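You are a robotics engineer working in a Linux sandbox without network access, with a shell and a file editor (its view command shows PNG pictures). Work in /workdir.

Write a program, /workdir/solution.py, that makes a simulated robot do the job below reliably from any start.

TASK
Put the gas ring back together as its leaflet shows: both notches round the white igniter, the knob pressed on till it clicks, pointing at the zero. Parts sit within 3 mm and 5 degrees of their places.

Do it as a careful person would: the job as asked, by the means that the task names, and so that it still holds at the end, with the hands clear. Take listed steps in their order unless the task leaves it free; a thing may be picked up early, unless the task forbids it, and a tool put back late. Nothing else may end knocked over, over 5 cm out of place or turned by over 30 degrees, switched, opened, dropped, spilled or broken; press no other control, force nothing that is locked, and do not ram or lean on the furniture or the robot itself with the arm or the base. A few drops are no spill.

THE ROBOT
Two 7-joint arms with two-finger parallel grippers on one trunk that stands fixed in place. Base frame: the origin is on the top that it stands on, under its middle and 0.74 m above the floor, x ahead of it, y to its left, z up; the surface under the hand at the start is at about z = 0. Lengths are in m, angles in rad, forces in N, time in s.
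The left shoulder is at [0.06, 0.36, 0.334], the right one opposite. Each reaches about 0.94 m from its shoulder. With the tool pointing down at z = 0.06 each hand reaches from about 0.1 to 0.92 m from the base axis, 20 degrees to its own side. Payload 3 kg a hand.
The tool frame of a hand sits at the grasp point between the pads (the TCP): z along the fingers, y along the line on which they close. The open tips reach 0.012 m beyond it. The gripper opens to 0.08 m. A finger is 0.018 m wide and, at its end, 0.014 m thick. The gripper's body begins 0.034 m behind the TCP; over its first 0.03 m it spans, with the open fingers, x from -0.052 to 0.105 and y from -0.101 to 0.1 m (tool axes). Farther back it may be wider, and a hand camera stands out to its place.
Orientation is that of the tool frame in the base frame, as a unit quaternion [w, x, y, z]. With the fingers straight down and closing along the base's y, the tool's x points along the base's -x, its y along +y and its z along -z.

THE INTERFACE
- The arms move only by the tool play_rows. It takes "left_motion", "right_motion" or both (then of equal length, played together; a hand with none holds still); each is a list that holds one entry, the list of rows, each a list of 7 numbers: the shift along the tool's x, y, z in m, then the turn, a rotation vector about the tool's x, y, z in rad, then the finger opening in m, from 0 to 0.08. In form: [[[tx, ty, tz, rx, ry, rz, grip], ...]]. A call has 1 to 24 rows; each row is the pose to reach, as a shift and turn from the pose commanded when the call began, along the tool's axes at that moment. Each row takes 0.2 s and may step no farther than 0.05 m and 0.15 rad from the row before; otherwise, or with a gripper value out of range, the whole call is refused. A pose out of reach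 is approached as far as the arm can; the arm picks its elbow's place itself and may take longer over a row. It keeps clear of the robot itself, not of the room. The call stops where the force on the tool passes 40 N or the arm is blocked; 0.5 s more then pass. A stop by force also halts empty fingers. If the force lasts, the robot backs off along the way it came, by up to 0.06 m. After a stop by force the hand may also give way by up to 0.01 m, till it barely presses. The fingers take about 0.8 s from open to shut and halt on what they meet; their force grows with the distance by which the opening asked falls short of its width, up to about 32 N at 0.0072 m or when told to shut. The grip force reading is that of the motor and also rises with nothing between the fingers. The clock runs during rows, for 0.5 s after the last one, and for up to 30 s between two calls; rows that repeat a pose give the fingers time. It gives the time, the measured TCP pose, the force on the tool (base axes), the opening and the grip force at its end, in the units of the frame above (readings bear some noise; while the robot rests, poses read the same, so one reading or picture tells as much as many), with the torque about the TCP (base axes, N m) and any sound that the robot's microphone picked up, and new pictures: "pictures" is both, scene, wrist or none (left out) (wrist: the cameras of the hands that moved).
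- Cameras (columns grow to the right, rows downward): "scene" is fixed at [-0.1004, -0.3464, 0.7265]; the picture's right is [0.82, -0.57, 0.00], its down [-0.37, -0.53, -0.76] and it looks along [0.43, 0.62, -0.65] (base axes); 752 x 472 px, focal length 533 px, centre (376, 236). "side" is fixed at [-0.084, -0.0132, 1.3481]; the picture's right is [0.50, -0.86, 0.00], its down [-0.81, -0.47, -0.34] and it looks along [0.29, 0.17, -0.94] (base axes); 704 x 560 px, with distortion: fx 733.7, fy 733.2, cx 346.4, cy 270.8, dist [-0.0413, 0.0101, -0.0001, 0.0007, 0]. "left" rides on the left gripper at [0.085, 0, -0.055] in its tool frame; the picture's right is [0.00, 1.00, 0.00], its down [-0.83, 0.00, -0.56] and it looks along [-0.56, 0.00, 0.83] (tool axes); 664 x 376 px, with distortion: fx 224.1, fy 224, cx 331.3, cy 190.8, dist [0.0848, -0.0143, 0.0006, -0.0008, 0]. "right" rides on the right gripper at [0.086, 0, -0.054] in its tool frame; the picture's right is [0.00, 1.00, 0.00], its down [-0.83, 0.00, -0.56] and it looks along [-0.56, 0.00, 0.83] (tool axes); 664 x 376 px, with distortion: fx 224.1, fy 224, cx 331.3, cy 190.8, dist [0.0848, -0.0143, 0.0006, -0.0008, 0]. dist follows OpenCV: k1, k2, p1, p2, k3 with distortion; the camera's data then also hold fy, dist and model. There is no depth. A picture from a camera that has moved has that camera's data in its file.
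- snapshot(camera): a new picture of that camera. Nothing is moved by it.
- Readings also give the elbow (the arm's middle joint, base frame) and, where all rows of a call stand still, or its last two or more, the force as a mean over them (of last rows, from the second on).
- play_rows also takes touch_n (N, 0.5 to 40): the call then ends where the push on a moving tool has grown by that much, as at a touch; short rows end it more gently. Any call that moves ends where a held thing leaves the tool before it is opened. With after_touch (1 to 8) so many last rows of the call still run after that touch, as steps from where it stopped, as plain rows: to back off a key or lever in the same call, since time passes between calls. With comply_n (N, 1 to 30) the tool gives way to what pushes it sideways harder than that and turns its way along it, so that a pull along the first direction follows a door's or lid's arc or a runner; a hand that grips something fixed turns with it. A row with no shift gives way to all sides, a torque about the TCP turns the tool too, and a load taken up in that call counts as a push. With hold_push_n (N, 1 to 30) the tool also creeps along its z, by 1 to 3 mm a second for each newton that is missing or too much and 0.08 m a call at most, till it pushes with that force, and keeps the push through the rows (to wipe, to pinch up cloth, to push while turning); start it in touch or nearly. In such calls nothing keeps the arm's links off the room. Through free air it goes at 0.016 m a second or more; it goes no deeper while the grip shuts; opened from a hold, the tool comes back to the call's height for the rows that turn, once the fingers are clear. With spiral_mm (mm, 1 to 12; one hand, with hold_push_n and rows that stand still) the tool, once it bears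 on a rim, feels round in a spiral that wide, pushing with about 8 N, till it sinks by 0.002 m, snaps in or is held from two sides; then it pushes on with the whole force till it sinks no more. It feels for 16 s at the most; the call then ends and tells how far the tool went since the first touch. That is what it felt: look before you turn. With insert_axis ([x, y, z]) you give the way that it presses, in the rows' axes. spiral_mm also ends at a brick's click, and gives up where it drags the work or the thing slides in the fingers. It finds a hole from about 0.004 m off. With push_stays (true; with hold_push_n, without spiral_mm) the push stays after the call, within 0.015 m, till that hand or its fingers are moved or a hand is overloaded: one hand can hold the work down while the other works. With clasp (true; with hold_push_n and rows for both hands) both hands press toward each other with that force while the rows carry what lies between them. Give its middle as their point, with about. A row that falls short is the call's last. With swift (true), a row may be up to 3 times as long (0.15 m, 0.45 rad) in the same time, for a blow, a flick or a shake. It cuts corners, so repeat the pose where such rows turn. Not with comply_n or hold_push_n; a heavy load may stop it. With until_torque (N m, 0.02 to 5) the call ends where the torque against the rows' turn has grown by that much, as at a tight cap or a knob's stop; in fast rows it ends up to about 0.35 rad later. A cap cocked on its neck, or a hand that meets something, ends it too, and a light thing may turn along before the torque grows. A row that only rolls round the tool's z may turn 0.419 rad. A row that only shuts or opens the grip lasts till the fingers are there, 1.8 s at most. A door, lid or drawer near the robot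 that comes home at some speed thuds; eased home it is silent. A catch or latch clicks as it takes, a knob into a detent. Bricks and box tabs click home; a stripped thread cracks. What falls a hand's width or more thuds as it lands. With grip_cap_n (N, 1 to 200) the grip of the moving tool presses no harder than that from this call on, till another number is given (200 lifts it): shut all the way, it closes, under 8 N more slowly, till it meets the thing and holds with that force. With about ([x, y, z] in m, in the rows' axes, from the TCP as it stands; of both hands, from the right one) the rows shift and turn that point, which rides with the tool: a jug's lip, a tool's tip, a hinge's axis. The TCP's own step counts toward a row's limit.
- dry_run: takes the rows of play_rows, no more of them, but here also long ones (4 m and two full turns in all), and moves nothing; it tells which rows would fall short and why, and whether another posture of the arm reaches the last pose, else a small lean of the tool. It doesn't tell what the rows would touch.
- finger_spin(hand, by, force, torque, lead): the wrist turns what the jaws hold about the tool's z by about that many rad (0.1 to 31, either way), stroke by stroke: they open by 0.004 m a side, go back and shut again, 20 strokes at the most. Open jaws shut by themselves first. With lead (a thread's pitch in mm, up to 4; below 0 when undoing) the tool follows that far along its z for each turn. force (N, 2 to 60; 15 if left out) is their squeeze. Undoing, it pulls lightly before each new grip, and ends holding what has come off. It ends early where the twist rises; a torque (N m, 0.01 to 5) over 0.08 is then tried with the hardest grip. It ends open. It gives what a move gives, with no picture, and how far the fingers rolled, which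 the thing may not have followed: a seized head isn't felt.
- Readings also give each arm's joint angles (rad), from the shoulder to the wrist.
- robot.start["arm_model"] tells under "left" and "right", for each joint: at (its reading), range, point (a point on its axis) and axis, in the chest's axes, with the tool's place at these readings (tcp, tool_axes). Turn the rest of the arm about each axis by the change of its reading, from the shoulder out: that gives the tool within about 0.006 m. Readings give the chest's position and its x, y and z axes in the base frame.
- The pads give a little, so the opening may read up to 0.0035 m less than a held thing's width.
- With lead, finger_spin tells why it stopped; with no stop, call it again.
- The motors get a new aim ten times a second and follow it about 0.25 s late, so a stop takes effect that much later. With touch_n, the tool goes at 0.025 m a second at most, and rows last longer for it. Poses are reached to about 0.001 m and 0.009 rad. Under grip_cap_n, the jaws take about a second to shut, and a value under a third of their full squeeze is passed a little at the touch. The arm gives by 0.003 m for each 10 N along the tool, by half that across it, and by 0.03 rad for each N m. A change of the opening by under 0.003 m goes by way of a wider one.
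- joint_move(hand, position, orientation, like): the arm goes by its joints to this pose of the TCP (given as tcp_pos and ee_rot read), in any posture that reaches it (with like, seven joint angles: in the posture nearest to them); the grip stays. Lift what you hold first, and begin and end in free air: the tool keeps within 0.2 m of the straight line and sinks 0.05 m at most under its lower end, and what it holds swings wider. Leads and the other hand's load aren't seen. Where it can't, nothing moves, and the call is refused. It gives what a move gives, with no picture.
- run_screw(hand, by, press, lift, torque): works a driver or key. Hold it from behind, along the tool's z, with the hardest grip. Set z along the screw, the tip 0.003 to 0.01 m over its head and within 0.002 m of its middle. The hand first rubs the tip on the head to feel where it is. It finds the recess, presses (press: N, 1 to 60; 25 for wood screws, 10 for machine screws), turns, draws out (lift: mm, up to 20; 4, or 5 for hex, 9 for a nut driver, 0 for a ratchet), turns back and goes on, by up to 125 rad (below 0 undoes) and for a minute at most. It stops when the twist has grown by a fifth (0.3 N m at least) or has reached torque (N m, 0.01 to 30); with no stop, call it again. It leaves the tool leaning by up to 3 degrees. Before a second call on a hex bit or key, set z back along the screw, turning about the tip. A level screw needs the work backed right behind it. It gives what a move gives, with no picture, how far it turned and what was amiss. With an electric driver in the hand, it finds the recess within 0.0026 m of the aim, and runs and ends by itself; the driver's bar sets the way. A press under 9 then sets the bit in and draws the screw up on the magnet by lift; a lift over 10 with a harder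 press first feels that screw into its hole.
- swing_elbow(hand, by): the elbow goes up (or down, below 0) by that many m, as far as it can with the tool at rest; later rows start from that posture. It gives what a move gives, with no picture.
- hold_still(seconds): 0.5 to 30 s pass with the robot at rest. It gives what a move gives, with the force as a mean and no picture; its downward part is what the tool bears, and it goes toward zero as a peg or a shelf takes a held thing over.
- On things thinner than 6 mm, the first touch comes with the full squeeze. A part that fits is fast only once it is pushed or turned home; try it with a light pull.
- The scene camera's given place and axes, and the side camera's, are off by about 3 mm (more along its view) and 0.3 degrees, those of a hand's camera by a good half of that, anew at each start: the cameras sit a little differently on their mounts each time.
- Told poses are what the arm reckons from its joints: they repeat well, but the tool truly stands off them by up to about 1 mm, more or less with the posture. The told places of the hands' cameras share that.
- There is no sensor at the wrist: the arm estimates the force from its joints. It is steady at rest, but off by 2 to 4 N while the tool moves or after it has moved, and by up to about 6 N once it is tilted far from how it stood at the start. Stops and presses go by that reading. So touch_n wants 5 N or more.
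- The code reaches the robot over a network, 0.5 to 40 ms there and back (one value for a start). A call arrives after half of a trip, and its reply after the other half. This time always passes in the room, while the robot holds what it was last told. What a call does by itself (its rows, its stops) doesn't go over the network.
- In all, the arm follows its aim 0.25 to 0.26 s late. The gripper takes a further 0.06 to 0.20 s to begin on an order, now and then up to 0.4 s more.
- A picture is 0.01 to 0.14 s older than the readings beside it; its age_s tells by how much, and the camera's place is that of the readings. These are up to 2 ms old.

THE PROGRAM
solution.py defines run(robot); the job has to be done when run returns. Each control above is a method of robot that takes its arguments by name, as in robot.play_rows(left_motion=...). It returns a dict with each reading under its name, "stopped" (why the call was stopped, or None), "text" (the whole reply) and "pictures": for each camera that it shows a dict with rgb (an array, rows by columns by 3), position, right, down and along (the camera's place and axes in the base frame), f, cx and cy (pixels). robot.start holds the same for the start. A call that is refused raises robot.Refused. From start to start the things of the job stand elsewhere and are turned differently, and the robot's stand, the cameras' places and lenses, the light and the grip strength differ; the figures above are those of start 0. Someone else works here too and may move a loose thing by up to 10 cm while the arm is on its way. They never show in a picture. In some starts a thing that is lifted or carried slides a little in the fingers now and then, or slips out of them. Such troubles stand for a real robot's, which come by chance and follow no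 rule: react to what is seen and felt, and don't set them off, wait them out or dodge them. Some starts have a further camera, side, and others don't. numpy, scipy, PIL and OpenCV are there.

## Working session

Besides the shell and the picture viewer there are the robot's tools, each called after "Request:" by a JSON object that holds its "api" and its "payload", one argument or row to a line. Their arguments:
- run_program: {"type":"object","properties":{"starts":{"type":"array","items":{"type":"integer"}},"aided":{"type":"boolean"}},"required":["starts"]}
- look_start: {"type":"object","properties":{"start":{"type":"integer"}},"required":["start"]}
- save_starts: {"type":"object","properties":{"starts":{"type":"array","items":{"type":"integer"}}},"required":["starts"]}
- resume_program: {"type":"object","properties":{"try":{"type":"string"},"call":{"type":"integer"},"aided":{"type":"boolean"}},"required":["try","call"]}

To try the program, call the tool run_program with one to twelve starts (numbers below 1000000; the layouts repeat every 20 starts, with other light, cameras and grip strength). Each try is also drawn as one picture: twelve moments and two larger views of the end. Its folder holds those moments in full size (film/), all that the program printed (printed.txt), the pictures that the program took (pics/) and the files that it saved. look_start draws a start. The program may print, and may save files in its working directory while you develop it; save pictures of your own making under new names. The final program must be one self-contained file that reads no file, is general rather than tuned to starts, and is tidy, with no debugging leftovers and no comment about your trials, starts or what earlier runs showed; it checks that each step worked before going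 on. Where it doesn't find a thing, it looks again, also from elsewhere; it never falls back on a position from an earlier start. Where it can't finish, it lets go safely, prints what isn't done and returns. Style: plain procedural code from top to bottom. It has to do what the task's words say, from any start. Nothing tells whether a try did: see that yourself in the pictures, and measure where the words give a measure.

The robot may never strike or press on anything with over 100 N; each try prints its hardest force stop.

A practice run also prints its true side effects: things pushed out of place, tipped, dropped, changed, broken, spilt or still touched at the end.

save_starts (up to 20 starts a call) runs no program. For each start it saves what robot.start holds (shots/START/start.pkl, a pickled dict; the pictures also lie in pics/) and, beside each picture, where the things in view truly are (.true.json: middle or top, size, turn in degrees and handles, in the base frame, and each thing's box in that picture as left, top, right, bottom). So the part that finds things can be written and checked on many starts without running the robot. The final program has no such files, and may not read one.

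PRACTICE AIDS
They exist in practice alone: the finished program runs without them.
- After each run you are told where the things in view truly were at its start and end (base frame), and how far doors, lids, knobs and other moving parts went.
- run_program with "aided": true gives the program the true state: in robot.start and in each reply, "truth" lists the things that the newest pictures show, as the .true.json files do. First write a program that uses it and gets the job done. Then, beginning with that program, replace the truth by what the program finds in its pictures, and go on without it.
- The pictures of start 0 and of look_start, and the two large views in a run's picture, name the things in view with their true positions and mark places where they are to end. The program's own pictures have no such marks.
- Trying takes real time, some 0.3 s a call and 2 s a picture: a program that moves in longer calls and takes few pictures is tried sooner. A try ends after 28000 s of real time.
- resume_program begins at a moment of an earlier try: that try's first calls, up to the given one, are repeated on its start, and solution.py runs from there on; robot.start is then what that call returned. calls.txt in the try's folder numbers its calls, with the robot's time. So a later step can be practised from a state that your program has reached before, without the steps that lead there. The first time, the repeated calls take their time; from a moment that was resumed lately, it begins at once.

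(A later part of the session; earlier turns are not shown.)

View /workdir/v/a.png

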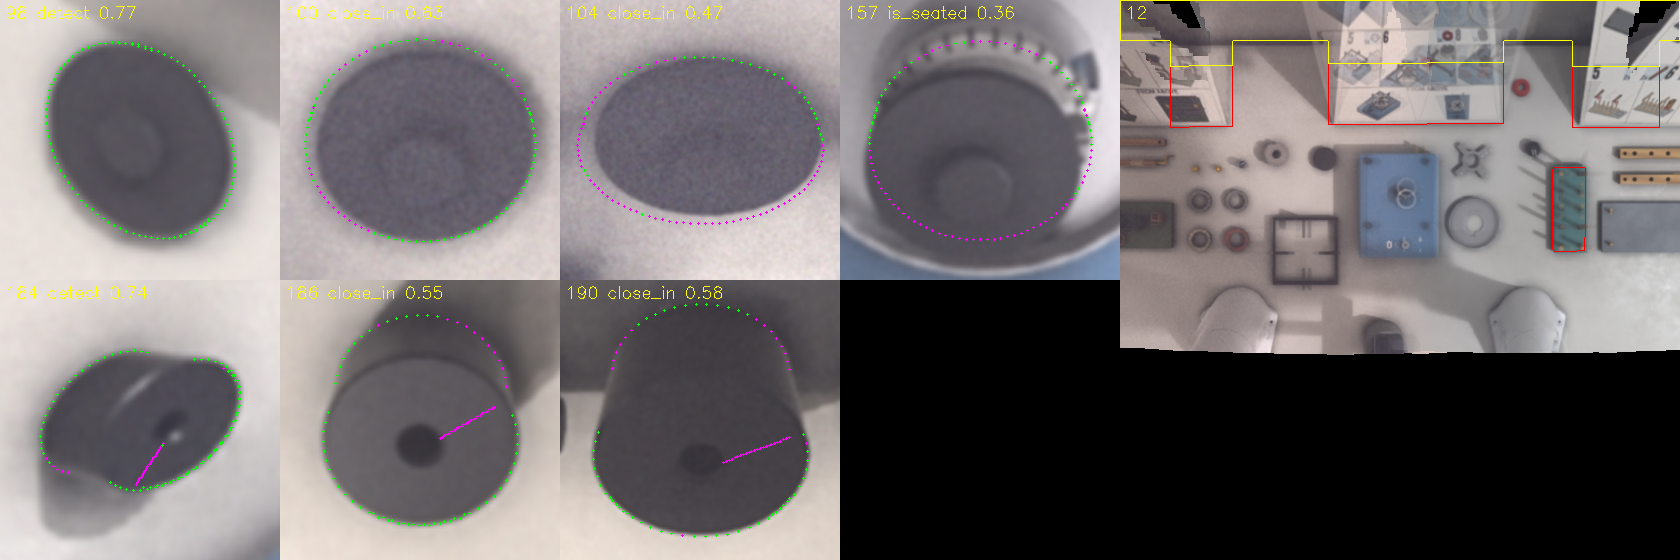

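```bash
cd /workdir && wc -l src/* dev/hooks.py && cat src/a_geometry.py
```

```text
  265 src/a_geometry.py
  430 src/b_vision.py
  232 src/c_motion.py
  509 src/d_job.py
   88 dev/hooks.py
 1524 total
"""Put a gas ring back together in the order that its leaflet shows.

The hand cameras survey the table and find every thing by fitting its shape to the edges in
their pictures. Each part is picked up, lined up by sight over its seat, lowered by touch and
looked at again once it is let go. Poses are 4 x 4 matrices in the base frame, in metres.
"""
import functools
import itertools

import cv2
import numpy as np
from numpy.linalg import inv, norm
from scipy.ndimage import maximum_filter1d
from scipy.signal import fftconvolve
from scipy.spatial.transform import Rotation

MM = 0.001
DEG = np.pi / 180


# ---------------------------------------------------------------- geometry

def frame(x=0.0, y=0.0, z=0.0, yaw=0.0, pitch=0.0, roll=0.0):
    pose = np.eye(4)
    pose[:3, :3] = Rotation.from_euler('ZYX', [yaw, pitch, roll]).as_matrix()
    pose[:3, 3] = x, y, z
    return pose


def pose_of_step(step):
    """The pose for a shift and a rotation vector, given as six numbers."""
    pose = frame(*step[:3])
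    pose[:3, :3] = Rotation.from_rotvec(step[3:]).as_matrix()
    return pose


def step_between(first, second):
    """The shift and rotation vector from one pose to another, in the axes of the first."""
    change = inv(first) @ second
    return np.r_[change[:3, 3], Rotation.from_matrix(change[:3, :3]).as_rotvec()]


def apply(pose, points):
    return points @ pose[:3, :3].T + pose[:3, 3]


def raised(pose, height):
    return frame(z=height) @ pose


def wrapped(angle, period=2 * np.pi):
    return (angle + period / 2) % period - period / 2


def unit(vectors):
    return vectors / (norm(vectors, axis=-1, keepdims=True) + 1e-12)


def block(x0, x1, y0, y1, z0, z1, turn=0):
    """A box in mm, turned about z by so many degrees: (kind, place, low, high)."""
    return 'block', frame(yaw=turn * DEG), np.array([x0, y0, z0]) * MM, np.array([x1, y1, z1]) * MM


def tube(inner, outer, z0, z1, x=0, y=0, notch=0):
    """An upright tube in mm, cut away for so many degrees to both sides of its x axis.

    Its bounds are those of the radius, of the angle from the x axis and of the height.
    """
    low = np.array([inner * MM if inner else -1, notch * DEG if notch else -1, z0 * MM])
    return 'tube', frame(x * MM, y * MM), low, np.array([outer * MM, 4, z1 * MM])


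def inside(solids, points):
    found = np.zeros(points.shape[:-1], bool)
    for kind, place, low, high in solids:
        local = apply(inv(place), points)
        if kind == 'tube':
            flat = local[..., 0] + 1j * local[..., 1]
            local = np.stack([abs(flat), abs(np.angle(flat)), local[..., 2]], -1)
        found |= ((local >= low) & (local <= high)).all(-1)
    return found


def blocked(solids, eye, rays, grow=0.0):
    """Which of the lines from eye to eye + ray meet a solid; notches count as filled."""
    found = np.zeros(len(rays), bool)
    for kind, place, low, high in solids:
        start = apply(inv(place), eye)
        way = rays @ place[:3, :3] + 1e-12
        one, other = (low - grow - start) / way, (high + grow - start) / way
        enter, leave = np.minimum(one, other).clip(0), np.maximum(one, other).clip(None, 1)
        if kind == 'block':
            found |= enter.max(1) < leave.min(1)
            continue
        speed = (way[:, :2] ** 2).sum(1)
        nearest = -way[:, :2] @ start[:2] / speed
        miss = start[:2] @ start[:2] - nearest ** 2 * speed
        outer, inner = (np.sqrt((max(radius, 0) ** 2 - miss).clip(0) / speed)
                        for radius in (high[0] + grow, low[0] - grow))
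        enter = np.maximum(enter[:, 2], nearest - outer)
        leave = np.minimum(leave[:, 2], nearest + outer)
        found |= (enter < leave) & ((enter < nearest - inner) | (leave > nearest + inner))
    return found


# ---------------------------------------------------------------- shapes

# An edge sample is a row of seven: its point, its direction and how it shows in a picture.
CREASE, OUTLINE, DARK_LINE, BRIGHT_LINE = range(4)
NO_SAMPLES = np.zeros((0, 7))


def line_samples(start, end, look, spacing=2.5 * MM):
    start, end = np.array(start), np.array(end)
    count = int(np.clip(norm(end - start) / spacing, 2, 48))
    return np.array([[*(start + (end - start) * (i + 0.5) / count), *unit(end - start), look]
                     for i in range(count)])


def arc_samples(radius, z, start, end, look):
    count = int(np.clip(abs(end - start) * radius / (2 * MM), 5, 100))
    angles = start + (end - start) * (np.arange(count) + 0.5) / count
    sense = np.sign(end - start)
    return np.array([[radius * c, radius * s, z, -s * sense, c * sense, 0, look]
                     for c, s in zip(np.cos(angles), np.sin(angles))])


def moved_samples(pose, samples):
    return np.c_[apply(pose, samples[:, :3]), samples[:, 3:6] @ pose[:3, :3].T, samples[:, 6]]


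def edges_of(solids, look):
    """Samples on the edges of the joined solids; level ones have the material on their left."""
    found = []
    for kind, place, (a0, b0, z0), (a1, b1, z1) in solids:
        pieces = []
        if kind == 'block':
            corners = [(a0, b0), (a1, b0), (a1, b1), (a0, b1)]
            sides = list(zip(corners, corners[1:] + corners[:1]))
            pieces += [line_samples([*c, z0], [*c, z1], look) for c in corners]
        else:
            cut = max(b0, 0)
            left, right = np.array([[np.cos(cut), np.sin(cut)], [np.cos(cut), -np.sin(cut)]])
            sides = [(a0 * left, a1 * left), (a1 * right, a0 * right)] if cut else []
            pieces += [arc_samples(a1, z, cut, 2 * np.pi - cut, look) for z in (z0, z1)]
            pieces += [arc_samples(a0, z, 2 * np.pi - cut, cut, look) for z in (z0, z1) if a0 > 0]
        pieces += [line_samples([*p, z], [*q, z], look) for p, q in sides for z in (z0, z1)]
        found.append(moved_samples(place, np.vstack(pieces)))
    samples = np.vstack(found)
    upright = abs(samples[:, 5:6]) > 0.5
    u = np.where(upright, [1, 0, 0], [0, 0, 1])
    v = np.cross(samples[:, 3:6], u)
    filled = sum(inside(solids, samples[:, :3] + 0.2 * MM * (i * u + j * v)).astype(int)
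                 for i in (-1, 1) for j in (-1, 1))
    return samples[filled % 2 == 1]


def make_shape(solids, edges, face, symmetry, tint=None, marks=NO_SAMPLES, mouth=NO_SAMPLES,
               plain=()):
    """face: height in mm of the edges to search for. symmetry: the turn in degrees that changes
    nothing, 0 for any. tint: the mix of colour channels that is lower on the thing than round
    it. marks: the samples that tell how a round thing is turned. mouth: where its notch breaks an
    edge. plain: the radii in mm at which its top shows no edge.
    """
    outline = edges[abs(edges[:, 2] - face * MM) < 0.01 * MM]
    radius, top = norm(edges[:, :2], axis=1).max(), edges[:, 2].max()
    rings = [arc_samples(r * MM, top, 0, 2 * np.pi, CREASE) for r in plain]
    spots = np.mgrid[-radius:radius:1.5 * MM, -radius:radius:1.5 * MM, :1].reshape(3, -1).T
    layers = [spots + [0, 0, z - 0.01 * MM] for z in {solid[3][2] for solid in solids}]
    return {'solids': solids, 'edges': np.vstack([edges, marks]), 'outline': outline,
            'marks': marks, 'mouth': mouth, 'plain': np.vstack([NO_SAMPLES] + rings),
            'cover': np.vstack([layer[inside(solids, layer)] for layer in layers]),
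            'face': face * MM, 'symmetry': symmetry * DEG, 'tint': tint, 'radius': radius,
            'top': top}


def build_shapes():
    """Each part stands on z = 0 and is turned as it will be on the stove, whose origin is under
    the burner, with x toward the igniter and y away from the knob.
    """
    quarters = (0, 90, 180, 270)
    dark, blue, red = np.array([[1 / 3, 1 / 3, 1 / 3], [1, 0, -1], [-1, 1, 0]], np.float32)

    body = [block(-99, 99, -147.1, 95.1, 10.3, 55.6), block(-97.9, 97.9, -145.9, 93.9, 55.6, 57)]
    fittings = [tube(15.2, 20.8, 58, 73.6), tube(0, 2, 58, 82.4, x=28),
                tube(0, 8.8, 58, 64, y=-119), tube(0, 2.8, 64, 79.3, y=-119)]
    fittings += [tube(0, 7.95, 58.5, 63.5, x, y) for x in (-78, 78) for y in (-78, 78)]
    stove_edges = np.vstack([edges_of(body, OUTLINE), edges_of(fittings, CREASE)])

    pan = [tube(22.3, 33.1, 0, 3, notch=11.3), tube(33.1, 60.1, 0, 3), tube(60.1, 62.4, 0, 13.1)]
    pan_edges = edges_of(pan, CREASE)
    pan_notch = abs(norm(pan_edges[:, :2], axis=1) - 29 * MM) < 6 * MM
    pan_mouth = arc_samples(22.3 * MM, 3 * MM, -8 * DEG, 8 * DEG, CREASE)

    crown = [tube(11.4, 14.1, 0, 10.4), tube(11.4, 22.8, 10.4, 22),
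             tube(22.8, 28.6, 10.4, 22, notch=11.2)]
    crown_edges = edges_of(crown, CREASE)
    crown_notch = abs(norm(crown_edges[:, :2], axis=1) - 25.2 * MM) < 3 * MM
    crown_mouth = arc_samples(28.5 * MM, 22 * MM, -8 * DEG, 8 * DEG, CREASE)
    slot = line_samples([26.2 * MM, 0, 22 * MM], [28.6 * MM, 0, 22 * MM], DARK_LINE)
    slots = np.vstack([moved_samples(frame(yaw=a * DEG), slot) for a in range(20, 345, 12)])

    cap = [tube(0, 9.1, 0, 7.8), tube(0, 28.85, 7.8, 12.2), tube(0, 19, 12.2, 13.9)]

    support = [tube(0, 3, 0, 8.7, x, y) for x in (-78, 78) for y in (-78, 78)]
    star = [tube(18.4, 24.5, 8, 11.8)]
    for turn in quarters:
        support += [block(74.55, 81.4, -81.4, 81.4, 8.7, 16.5, turn),
                    block(75, 81.1, -3, 3, 16.5, 41.5, turn),
                    block(34, 81.1, -3, 3, 41.5, 50.1, turn)]
        star += [block(20, 52, -6.8, 6.8, 8, 11.8, turn), block(40.3, 52, 4.3, 6.8, 0, 8, turn),
                 block(40.3, 52, -6.8, -4.3, 0, 8, turn)]

    collar = [tube(10.3, 20.4, 0, 8.2)]

    knob = [tube(0, 17.75, 0.4, 20.7), tube(0, 16.6, 20.7, 22)]
    pointer = line_samples(*np.array([[-4, 0, 22.35], [-16, 0, 22.35]]) * MM, BRIGHT_LINE, 0.5 * MM)

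    return {
        'stove': make_shape(body + fittings, stove_edges, 55.6, 360, blue),
        'pan': make_shape(pan, pan_edges[~pan_notch], 13.1, 360,
                          marks=pan_edges[pan_notch], mouth=pan_mouth),
        'crown': make_shape(crown, crown_edges[~crown_notch], 22, 360,
                            marks=np.vstack([crown_edges[crown_notch], slots]), mouth=crown_mouth,
                            plain=(15, 17, 19)),
        'cap': make_shape(cap, edges_of(cap, OUTLINE), 12.2, 0, dark, plain=(10, 12, 14, 16)),
        'support': make_shape(support, edges_of(support, OUTLINE), 16.5, 90, dark),
        'star': make_shape(star, edges_of(star, CREASE), 11.8, 90),
        'collar': make_shape(collar, edges_of(collar, CREASE), 8.2, 0, red),
        'knob': make_shape(knob, edges_of(knob, OUTLINE), 20.7, 360, dark, pointer),
    }


SHAPES = build_shapes()


def finger_solids(width):
    """The fingers at this opening and the underside of the gripper's body, in the tool frame."""
    half = width / 2 / MM
    solids = [block(-19, 19, -104, 104, -70, -35)]
    for turn in (0, 180):
        solids += [block(-9, 9, half, half + 14, -7, 12, turn),
                   block(-10, 10, half + 5, half + 20, -15, -6, turn),
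                   block(-10, 10, half + 9, half + 25, -23, -14, turn),
                   block(-11, 11, half + 7, half + 27, -40, -22, turn)]
    return solids


@functools.lru_cache
def hand_points(*widths):
    """Points all over the hand and wrist in the tool frame, with the fingers at these openings."""
    solids = [block(-22, 22, -103, 103, -70, -33), block(-32, 32, -105, 105, -120, -70),
              block(-56, -26, -20, 20, -86, -45), block(73, 115, -22, 22, -88, -49),
              block(30, 80, -22, 22, -100, -70), block(-48, 48, -97, 97, -160, -112),
              block(-58, 58, -58, 58, -270, -160)]
    solids += [solid for width in widths for solid in finger_solids(width)[1:]]
    found = []
    for _, place, low, high in solids:
        spacing = 7 * MM if high[2] > -0.1 else 20 * MM
        steps = [np.linspace(a, b, int((b - a) / spacing) + 2) for a, b in zip(low, high)]
        points = np.array(list(itertools.product(*steps)))
        found.append(apply(place, points[((points == low) | (points == high)).any(1)]))
    return np.vstack(found)
```

```bash
cd /workdir && cat src/b_vision.py
```

```text
# ---------------------------------------------------------------- seeing

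HANDS = ('left', 'right')
CAMERA_MOUNT = frame(0.085, 0, -0.0551, yaw=90 * DEG, roll=-np.arcsin(0.5622))

# How far a fit may move a thing: mm along x, y and z, then degrees about them.
SPREAD_UNITS = np.array([MM, MM, MM, DEG, DEG, DEG])
STANDING = np.array([4, 4, 0, 0, 0, 3]) * SPREAD_UNITS
LYING = np.array([2, 2, 0.7, 0.15, 0.15, 3]) * SPREAD_UNITS
LOOSE = np.array([4, 4, 4, 5, 5, 4]) * SPREAD_UNITS
KNOWN = np.array([1.2, 1.2, 0.8, 0.15, 0.15, 0.25]) * SPREAD_UNITS
SEATED = np.array([1, 1, 0.7, 0.7, 0.7, 2]) * SPREAD_UNITS
MOUNTED = np.array([2, 2, 3, 0.2, 0.2, 0.2]) * SPREAD_UNITS
# These three are in the axes of the tool that holds the thing.
GRIPPED = np.array([0.7, 1.5, 0.15, 0.3, 0.3, 3]) * SPREAD_UNITS
FIRM = np.array([0.2, 0.3, 0.15, 0.4, 0.4, 0.5]) * SPREAD_UNITS
SLID = np.array([3.1, 0.4, 3.1, 1, 6, 5]) * SPREAD_UNITS

SCATTER = np.random.default_rng(0).normal(size=(1500, 6)) * (np.arange(1500) % 15 > 0)[:, None]


def make_view(world, hand, picture, width):
    """A hand camera's picture without its distortion, with the tool's pose at that moment."""
    lens = np.array([[picture['f'], 0, picture['cx']],
                     [0, picture.get('fy', picture['f']), picture['cy']], [0, 0, 1]], float)
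    rgb = np.asarray(picture['rgb'], np.float32)
    lookup = cv2.initUndistortRectifyMap(lens, np.array(picture.get('dist', [0] * 5), float),
                                         None, lens, rgb.shape[1::-1], cv2.CV_32FC1)
    valid = cv2.remap(np.ones(rgb.shape[:2], np.uint8), *lookup, cv2.INTER_NEAREST)
    camera = frame(*picture['position'])
    axes = np.array([picture['right'], picture['down'], picture['along']], float).T
    camera[:3, :3] = Rotation.from_matrix(axes).as_matrix()
    image = blur(cv2.remap(rgb, *lookup, cv2.INTER_CUBIC), 0.6).clip(0)
    return {'hand': hand, 'width': width, 'lens': lens, 'mounts': world['mounts'],
            'tool': camera @ inv(CAMERA_MOUNT), 'image': image, 'load': {},
            'grain': np.median(abs(np.diff(image, axis=1))),
            'valid': cv2.erode(valid, np.ones((11, 11)), borderValue=0) > 0}


def blur(image, sigma):
    return cv2.GaussianBlur(image, (0, 0), sigma)


def camera_of(view):
    return view['tool'] @ view['mounts'][view['hand']]


def project(view, pose, points):
    seen = apply(inv(camera_of(view)) @ pose, points) @ view['lens'].T
    return np.where(seen[:, 2:] > 0.01, seen[:, :2] / seen[:, 2:].clip(0.01), -1)


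def visible(view, pose, points, others):
    """Which points of a thing are in the picture and hidden by neither fingers nor others."""
    column, row = project(view, pose, points).astype(int).T
    rows, columns = view['valid'].shape
    seen = view['valid'][row.clip(0, rows - 1), column.clip(0, columns - 1)]
    screens = [(SHAPES[name]['solids'], place) for name, place in {**others, **view['load']}.items()]
    for solids, place in screens + [(finger_solids(view['width']), view['tool'])]:
        eye = (inv(place) @ camera_of(view))[:3, 3]
        rays = apply(inv(place) @ pose, points[seen]) - eye
        seen[seen] = ~blocked(solids, eye, rays - 3 * MM * unit(rays), 0.5 * MM)
    return seen


def edge_profiles(view, shape, samples, pose, others, offsets):
    """How strongly the picture shows each visible sample, at these offsets across it in pixels.

    Returns the samples' indices, pixels, normals and strengths from 0 to 1.
    """
    eye = (inv(pose) @ camera_of(view))[:3, 3]
    index = np.flatnonzero(visible(view, pose, samples[:, :3], others))
    index = index[~blocked(shape['solids'], eye, samples[index, :3] - eye, -0.2 * MM)]
    rays = unit(samples[index, :3] - eye)
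    aside = 0.002 * unit(np.cross(samples[index, 3:6], rays))
    outward = (blocked(shape['solids'], eye, rays - aside).astype(int)
               - blocked(shape['solids'], eye, rays + aside))
    keep = (samples[index, 6] != OUTLINE) | (outward != 0)
    index, outward = index[keep], outward[keep, None]
    points, directions, look = samples[index, :3], samples[index, 3:6], samples[index, 6:]
    pixels = project(view, pose, points)
    along = project(view, pose, points + 0.7 * MM * directions) - pixels
    normals = unit(along)[:, ::-1] * [1, -1]
    if not len(index):
        return index, pixels, normals, np.zeros((0, len(offsets)))

    def colours(shift, smear):
        spots = (pixels + shift * normals)[:, None] + offsets[:, None] * normals[:, None]
        return sum(cv2.remap(view['image'], np.float32(spots + k * smear[:, None]), None,
                             cv2.INTER_CUBIC) for k in (-1, 0, 1)) / 3

    before, after = colours(-0.7, along), colours(0.7, along)
    rise = after - before
    contrast = np.sqrt((rise ** 2).mean(2) + 3 * rise.var(2))
    if shape['tint'] is not None:
        contrast = np.where(look == OUTLINE, rise @ shape['tint'] * outward, contrast)
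    if (look >= DARK_LINE).any():
        beside = project(view, pose, points + 2.2 * MM * np.cross(directions, [0, 0, 1]))
        width = abs(((beside - pixels) * normals).sum(1, keepdims=True)).clip(1.5)
        left, middle, right = (colours(k * width, normals * width / 4).mean(2) for k in (-1, 0, 1))
        sign = np.where(look == DARK_LINE, -1, 1)
        ridge = sign * (middle - (left + right) / 2) - 0.35 * abs(left - right)
        contrast = np.where(look >= DARK_LINE, ridge, contrast)
    faint = 0.5 + 4 * view['grain'] + 0.03 * after.mean((1, 2)).clip(0)[:, None]
    return index, pixels, normals, contrast.clip(0) / (contrast.clip(0) + faint)


def match_edges(view, shape, pose, others, span):
    """The picture's best edge within span pixels of each visible sample.

    Returns the samples' points, the edges as planes through the camera, and their strengths.
    """
    offsets = np.arange(-span, span + 0.1, 0.25)
    index, pixels, normals, power = edge_profiles(view, shape, shape['edges'], pose, others, offsets)
    left, middle, right = power[:, :-2], power[:, 1:-1], power[:, 2:]
    peaks = middle * ((middle >= left) & (middle > right))
    best = (peaks * np.exp(-0.5 * (offsets[1:-1] / span) ** 2)).argmax(1)
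    left, middle, right, peaks = (a[np.arange(len(best)), best] for a in (left, middle, right, peaks))
    fraction = (right - left) / (2 * (2 * middle - left - right).clip(1e-6))
    found = pixels + normals * (offsets[best + 1] + 0.25 * fraction.clip(-1, 1))[:, None]
    planes = np.c_[normals, -(normals * found).sum(1)] @ view['lens']
    return shape['edges'][index, :3], planes, ((peaks - 0.2) / 0.25).clip(0, 1)


def edge_rates(view, pose, axes, points, planes):
    """How many pixels the points lie off their edges, and how fast that changes with a step of
    the thing (along axes given in its frame) and with a step of the camera.
    """
    to_camera = inv(camera_of(view)) @ pose
    seen = apply(to_camera, points)
    slope = planes / seen[:, 2:]
    own = slope @ (to_camera @ axes)[:3, :3]
    return ((slope * seen).sum(1), np.c_[own, np.cross(apply(inv(axes), points), own)],
            -np.c_[slope, np.cross(seen, slope)])


def rough_step(shape, views, pose, axes, spread, others, taken):
    """The step, in units of the spread, that lays the most samples on edges. Many steps are
    tried, and again more closely round the best, so that a neighbouring edge is no trap.
    """
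    offsets = np.arange(-20, 20.1, 0.5)
    rates, peaks = [], []
    for view in views:
        samples = shape['edges'][::1 + len(shape['edges']) * len(views) // 1200]
        index, pixels, normals, power = edge_profiles(view, shape, samples, pose, others, offsets)
        planes = np.c_[normals, -(normals * pixels).sum(1)] @ view['lens']
        rates.append(edge_rates(view, pose, axes, samples[index, :3], planes)[1] * spread)
        peaks.append((power - 0.15).clip(0) * (power == maximum_filter1d(power, 3)))
    rates, peaks = np.vstack(rates), np.vstack(peaks)
    if len(rates) < 10:
        return np.zeros(6)
    peaks[:, :6] = peaks[:, -6:] = 0
    steps = SCATTER * (0.4 if taken.any() else 1)
    for width in (2.5, 1.8, 1.3, 1.0, 0.8):
        reward = np.max([np.roll(peaks, k, 1) * np.exp(-(k / width) ** 2 / 8) for k in range(-6, 7)], 0)
        columns = np.rint(2 * (steps @ rates.T - offsets[0])).astype(int).clip(0, len(offsets) - 1)
        score = reward[np.arange(len(rates)), columns].mean(1) - 0.004 * ((taken + steps) ** 2).sum(1)
        best = steps[np.unique(-score, return_index=True)[1][:60]]
        firmness = np.linalg.cholesky(rates.T @ rates / len(rates) / (0.35 * width) ** 2 + 9 * np.eye(6))
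        steps = best.repeat(15, 0) + SCATTER[:15 * len(best)] @ inv(firmness)
    return best[0]


def aim_pointer(views, pose, others):
    """Turn the knob by the direction of its pointer alone, which no error of place disturbs."""
    shape = {**SHAPES['knob'], 'edges': SHAPES['knob']['marks']}
    for span in (4, 3, 2):
        firmness, pull = 0.002, 0.0
        for view in views:
            points, planes, strength = match_edges(view, shape, pose, others, span)
            error, own, _ = edge_rates(view, pose, np.eye(4), points, planes)
            shift, turn = strength * own[:, 1], strength * own[:, 5] * DEG
            turn -= shift * (shift @ turn) / (shift @ shift + 1e-9)
            firmness, pull = firmness + turn @ turn, pull - turn @ (strength * error)
        pose = pose @ frame(yaw=np.clip(pull / firmness, -5, 5) * DEG)
    return pose


def fit(name, views, pose, spread, others, axes=np.eye(4), calibrate=False):
    """Move a thing's pose till its edges lie on those in the views; with calibrate, move the
    cameras on their mounts too. Returns the pose and the share of its edges that were found.
    """
    total = np.zeros(18)
    for _ in range(0 if calibrate else 1 + (spread[0] > 3 * MM)):
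        step = rough_step(SHAPES[name], views, pose, axes, spread, others, total[:6])
        total[:6] += step
        pose = pose @ axes @ pose_of_step(step * spread) @ inv(axes)
    spread = np.r_[spread, MOUNTED * calibrate, MOUNTED * calibrate]
    for span in (6, 4, 3, 2, 1.5) if calibrate else (2, 1.5):
        matches = [match_edges(view, SHAPES[name], pose, others, span) for view in views]
        for scale in (0.6, 0.4, 0.3, 0.3):
            normal, pull, agreed = np.eye(18), -total, []
            for view, (points, planes, strength) in zip(views, matches):
                error, own, mount = edge_rates(view, pose, axes, points, planes)
                rates = np.hstack([own] + [mount * (view['hand'] == hand) for hand in HANDS]) * spread
                weight = 0.4 * strength / (1 + (error / (scale * span)) ** 2)
                normal = normal + rates.T * weight @ rates
                pull = pull - rates.T * weight @ error
                agreed += list(strength * np.exp(-(error / 0.9) ** 4))
            step = np.linalg.solve(normal, pull)
            total += step
            steps = (step * spread).reshape(3, 6)
            pose = pose @ axes @ pose_of_step(steps[0]) @ inv(axes)
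            for hand, change in zip(HANDS, steps[1:]):
                views[0]['mounts'][hand] = views[0]['mounts'][hand] @ pose_of_step(change)
    if name == 'knob':
        pose = aim_pointer(views, pose, others)
    return pose, sum(agreed) / (len(agreed) + 5)


def evidence(name, views, samples, pose, others):
    """For each sample, how far the views speak for an edge there (above 0) or against one."""
    score = np.zeros(len(samples))
    for view in views:
        index, _, _, power = edge_profiles(view, SHAPES[name], samples, pose, others, np.zeros(1))
        score[index] += (power[:, 0] - 0.25) / len(views)
    return score


def turn_to_marks(name, views, pose, others):
    """Turn a round part about its axis so that its notch, slots or pointer match the views.

    Also returns by how much that turn beats every clearly different one.
    """
    marks, mouth = SHAPES[name]['marks'], SHAPES[name]['mouth']
    if not len(marks):
        return pose, np.inf
    angles = np.arange(360) * DEG
    samples = np.vstack([moved_samples(frame(yaw=a), np.vstack([marks, mouth])) for a in angles])
    signs = np.r_[np.ones(len(marks)), -np.ones(len(mouth))]
    score = evidence(name, views, samples, pose, others).reshape(360, -1) @ signs
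    best = angles[score.argmax()]
    rivals = abs(wrapped(angles - best)) > (8 if name == 'crown' else 20) * DEG
    return pose @ frame(yaw=best), score.max() - score[rivals].max()


def past_fingers(view):
    """The mask of the pixels that show the room and not the hand."""
    if 'open' not in view:
        rows, columns = view['valid'].shape
        row, column = np.mgrid[2:rows:4, 2:columns:4]
        mount = view['mounts'][view['hand']]
        rays = np.dstack([column, row, np.ones_like(row)]) @ (mount[:3, :3] @ inv(view['lens'])).T
        hand = blocked(finger_solids(view['width']), mount[:3, 3], rays.reshape(-1, 3), 3.5 * MM)
        hand = cv2.resize(np.float32(hand.reshape(row.shape)), (columns, rows))
        view['open'] = np.float32(view['valid'] & (hand == 0))
    return view['open']


def flatten(view, image, grid, z):
    """Lay an image of this view onto a level grid (corner, cell, counts) at height z."""
    corner, cell, counts = grid
    cells = np.array([[0, cell, corner[0]], [cell, 0, corner[1]], [0, 0, z], [0, 0, 1]])
    return cv2.warpPerspective(image, view['lens'] @ inv(camera_of(view))[:3] @ cells,
                               (int(counts[1]), int(counts[0])),
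                               flags=cv2.INTER_LINEAR | cv2.WARP_INVERSE_MAP)


def grid_points(grid):
    corner, cell, counts = grid
    return corner + cell * np.dstack(np.indices(counts))


def likely_poses(name, views, low, high, floor):
    """The places between two corners where a thing lying level on this floor best explains
    the edges that the views agree on.
    """
    shape = SHAPES[name]
    cell = 6 * MM if name == 'stove' else 2 * MM
    grid = np.array(low), cell, ((np.array(high) - low) / cell).astype(int)
    spots = grid_points(grid)
    signed = shape['tint'] is not None
    field, weights = 0, 1e-6
    for view in views:
        levels = np.log(view['image'] + 15)
        levels = levels @ shape['tint'] if signed else levels.mean(2)
        flat = flatten(view, np.dstack([levels, past_fingers(view)]), grid, floor + shape['face'])
        along_x, along_y = np.gradient(blur(flat[..., 0], 0.6))
        slope = along_x + 1j * along_y
        eye = camera_of(view)[:3, 3]
        weight = cv2.erode(flat[..., 1], np.ones((5, 5))) > 0.99
        weight = weight / (((spots - eye[:2]) ** 2).sum(2) + eye[2] ** 2) ** 3
        direction = np.exp(1j * np.angle(slope) * (1 if signed else 2))
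        field = field + weight * direction * abs(slope) / (abs(slope) + (0.1 if signed else 0.03))
        weights = weights + weight
    field = np.complex64(field / weights)
    half = int(shape['radius'] / cell) + 2
    turns = shape['symmetry'] and not len(shape['marks'])
    angles = np.arange(0, shape['symmetry'], 1.5 * cell / shape['radius']) if turns else [0.0]
    peaks = []
    for angle in angles:
        outline = moved_samples(frame(yaw=angle), shape['outline'])
        kernel = np.zeros((2 * half + 1, 2 * half + 1), np.complex64)
        np.add.at(kernel, tuple(np.rint(half - outline[:, :2] / cell).astype(int).T),
                  (outline[:, 4] + 1j * outline[:, 3]) ** (1 if signed else 2) / len(outline))
        score = np.float32(fftconvolve(field, kernel, 'same').real)
        tops = (score == cv2.dilate(score, np.ones((7, 7)))) & (score > max(0.08, score.max() / 2))
        peaks += [(value, *spot, angle) for value, spot in zip(score[tops], spots[tops])]
    poses = []
    for _, x, y, angle in sorted(peaks, reverse=True):
        if len(poses) < 6 and all(norm(pose[:2, 3] - [x, y]) > 4 * cell for pose in poses):
            poses.append(frame(x, y, floor, angle))
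    return poses


def best_views(name, views, pose, others, count):
    """The views that show the most of a thing from nearest by."""
    def worth(view):
        share = visible(view, pose, SHAPES[name]['outline'][::3, :3], others).mean()
        return share ** 2 / norm(camera_of(view)[:3, 3] - pose[:3, 3])
    return sorted(views, key=worth, reverse=True)[:count]


def recognise(name, views, pose, spread, others, axes=np.eye(4)):
    """Fit a thing from a rough guess. Returns its pose and how well the views bear it out."""
    marks, plain = SHAPES[name]['marks'], SHAPES[name]['plain']
    views = best_views(name, views, pose, others, 3)
    pose, quality = fit(name, views, pose, spread, others, axes)
    if len(marks):
        pose, _ = turn_to_marks(name, views, pose, others)
        pose, quality = fit(name, views, pose, spread / 2, others, axes)
    if len(plain):
        quality -= 2 * max(0, 0.08 + evidence(name, views, plain, pose, others).mean())
    return pose, quality


def detect(name, views, low, high, others, floor=0.0, spread=STANDING):
    """The best pose for a thing between two corners of the table, with its quality."""
    found = [recognise(name, views, pose, spread, others)
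             for pose in likely_poses(name, views, low, high, floor)
             if floor or all(norm(pose[:2, 3] - place[:2, 3]) > 0.02 for place in others.values())]
    return max(found, key=lambda pair: pair[1], default=(None, 0.0))


# ---------------------------------------------------------------- the room

CELL = 2.5 * MM
LEAFLET_LEAN, LEAFLET_TOP = np.tan(30 * DEG), 0.27
PEG_TOP = 0.122


def texture(view):
    """The fine detail of a view at even contrast, with the mask of what counts as a 4th channel."""
    mask = past_fingers(view)[..., None]
    levels = np.log(blur(view['image'], 0.8) + 15)
    grey = levels.mean(2)
    detail = np.dstack([grey, 1.5 * (levels[..., 0] - levels[..., 2]), 3 * (levels[..., 1] - grey)])
    detail -= np.median(detail, axis=(0, 1))
    detail = (detail - blur(detail * mask, 4) / (blur(mask, 4)[..., None] + 1e-3)) * mask
    return np.dstack([detail / np.sqrt(blur((detail ** 2).sum(2), 3) + 0.04 ** 2)[..., None], mask])


def agreement(views, textures, grid, z):
    """How well the views agree, cell by cell, that there is a marked surface at height z."""
    layers = np.array([flatten(view, image, grid, z) for view, image in zip(views, textures)])
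    count, squares = layers[..., 3].sum(0), (layers[..., :3] ** 2).sum((0, 3))
    shared = ((layers[..., :3].sum(0) ** 2).sum(2) - squares) / (count * (count - 1)).clip(1)
    return blur(shared, 1.8).clip(0) / (blur(squares / count.clip(1), 1.8) + 0.06) * (count > 2.5)


def leaflet_heights(views, grid, nearest):
    """The heights of the leaflets that lean along the back of the table, beyond x = nearest,
    and of the wall behind them.
    """
    corner, _, (_, columns) = grid
    textures = [texture(view) for view in views]
    levels = np.arange(0.03, 0.15, 3 * MM)
    strips = [((nearest + z * LEAFLET_LEAN, corner[1]), CELL, (50, columns)) for z in levels]
    score = np.mean([agreement(views, textures, *layer) ** 2 for layer in zip(strips, levels)], 0)
    feet = cv2.blur(score ** 2, (81, 1)).argmax(0)
    taken = np.uint8([score[feet, np.arange(columns)] > 0.16])
    taken = cv2.morphologyEx(taken, cv2.MORPH_CLOSE, np.ones((1, 17)))
    taken = cv2.morphologyEx(taken, cv2.MORPH_OPEN, np.ones((1, 51)))
    behind = grid_points(grid)[..., 0] - nearest
    heights = taken * ((behind - CELL * feet) / LEAFLET_LEAN).clip(0, LEAFLET_TOP)
    return np.where(behind > 0.29, 1.0, heights)


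def stand_heights(views, grid, stove, farthest):
    """The heights of the green stands, whose thin pegs count as a block over the whole stand."""
    total = 0
    for view in views:
        mask = past_fingers(view)
        green = np.log(view['image'][..., 1] + 5) - np.log(view['image'][..., 0] + 5)
        total = total + flatten(view, np.dstack([(green - np.median(green)) * mask, mask]), grid, 0.02)
    spots = grid_points(grid)
    green = total[..., 0] > 0.1 * total[..., 1].clip(1)
    green &= (abs(spots[..., 1] - stove[1, 3]) > 0.22) & (spots[..., 0] < farthest)
    green = cv2.morphologyEx(np.uint8(green), cv2.MORPH_CLOSE, np.ones((7, 7)))
    green = cv2.morphologyEx(green, cv2.MORPH_OPEN, np.ones((9, 9)))
    stands = np.zeros(green.shape, np.float32)
    for contour in cv2.findContours(green, cv2.RETR_EXTERNAL, cv2.CHAIN_APPROX_SIMPLE)[0]:
        cv2.fillConvexPoly(stands, cv2.convexHull(contour), 1.0)
    return np.maximum(0.025 * stands, PEG_TOP * cv2.erode(stands, np.ones((11, 11))))


def map_room(views, stove):
    """A grid round the stove with the heights of what stands there and isn't part of the job."""
    grid = np.array([-0.1, stove[1, 3] - 0.7]), CELL, (380, 560)
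    back = apply(stove, SHAPES['stove']['outline'][:, :3])[:, 0].max()
    return grid, np.maximum(leaflet_heights(views, grid, back),
                            stand_heights(views, grid, stove, back + 0.03))


def cells_of(grid, points):
    corner, cell, counts = grid
    return tuple(np.rint((points[:, :2] - corner) / cell).astype(int).clip(0, np.array(counts) - 1).T)


def others_than(world, name):
    return {other: pose for other, pose in world['poses'].items() if other != name}


def obstacles(world, name, margin):
    """The height map of all but the named part, widened by the margin; bare table counts as -1."""
    grid, heights = world['room']
    heights = np.float32(np.where(heights > 0, heights, -1))
    for other, pose in others_than(world, name).items():
        points = apply(pose, SHAPES[other]['cover'])
        np.maximum.at(heights, cells_of(grid, points), points[:, 2])
    size = 2 * round(margin / CELL) + 1
    return grid, cv2.dilate(heights, cv2.getStructuringElement(cv2.MORPH_ELLIPSE, (size, size)))


def overlaps(height_map, points):
    """How far each point lies under the surface of a height map."""
    grid, heights = height_map
    return heights[cells_of(grid, points)] - points[:, 2]
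```

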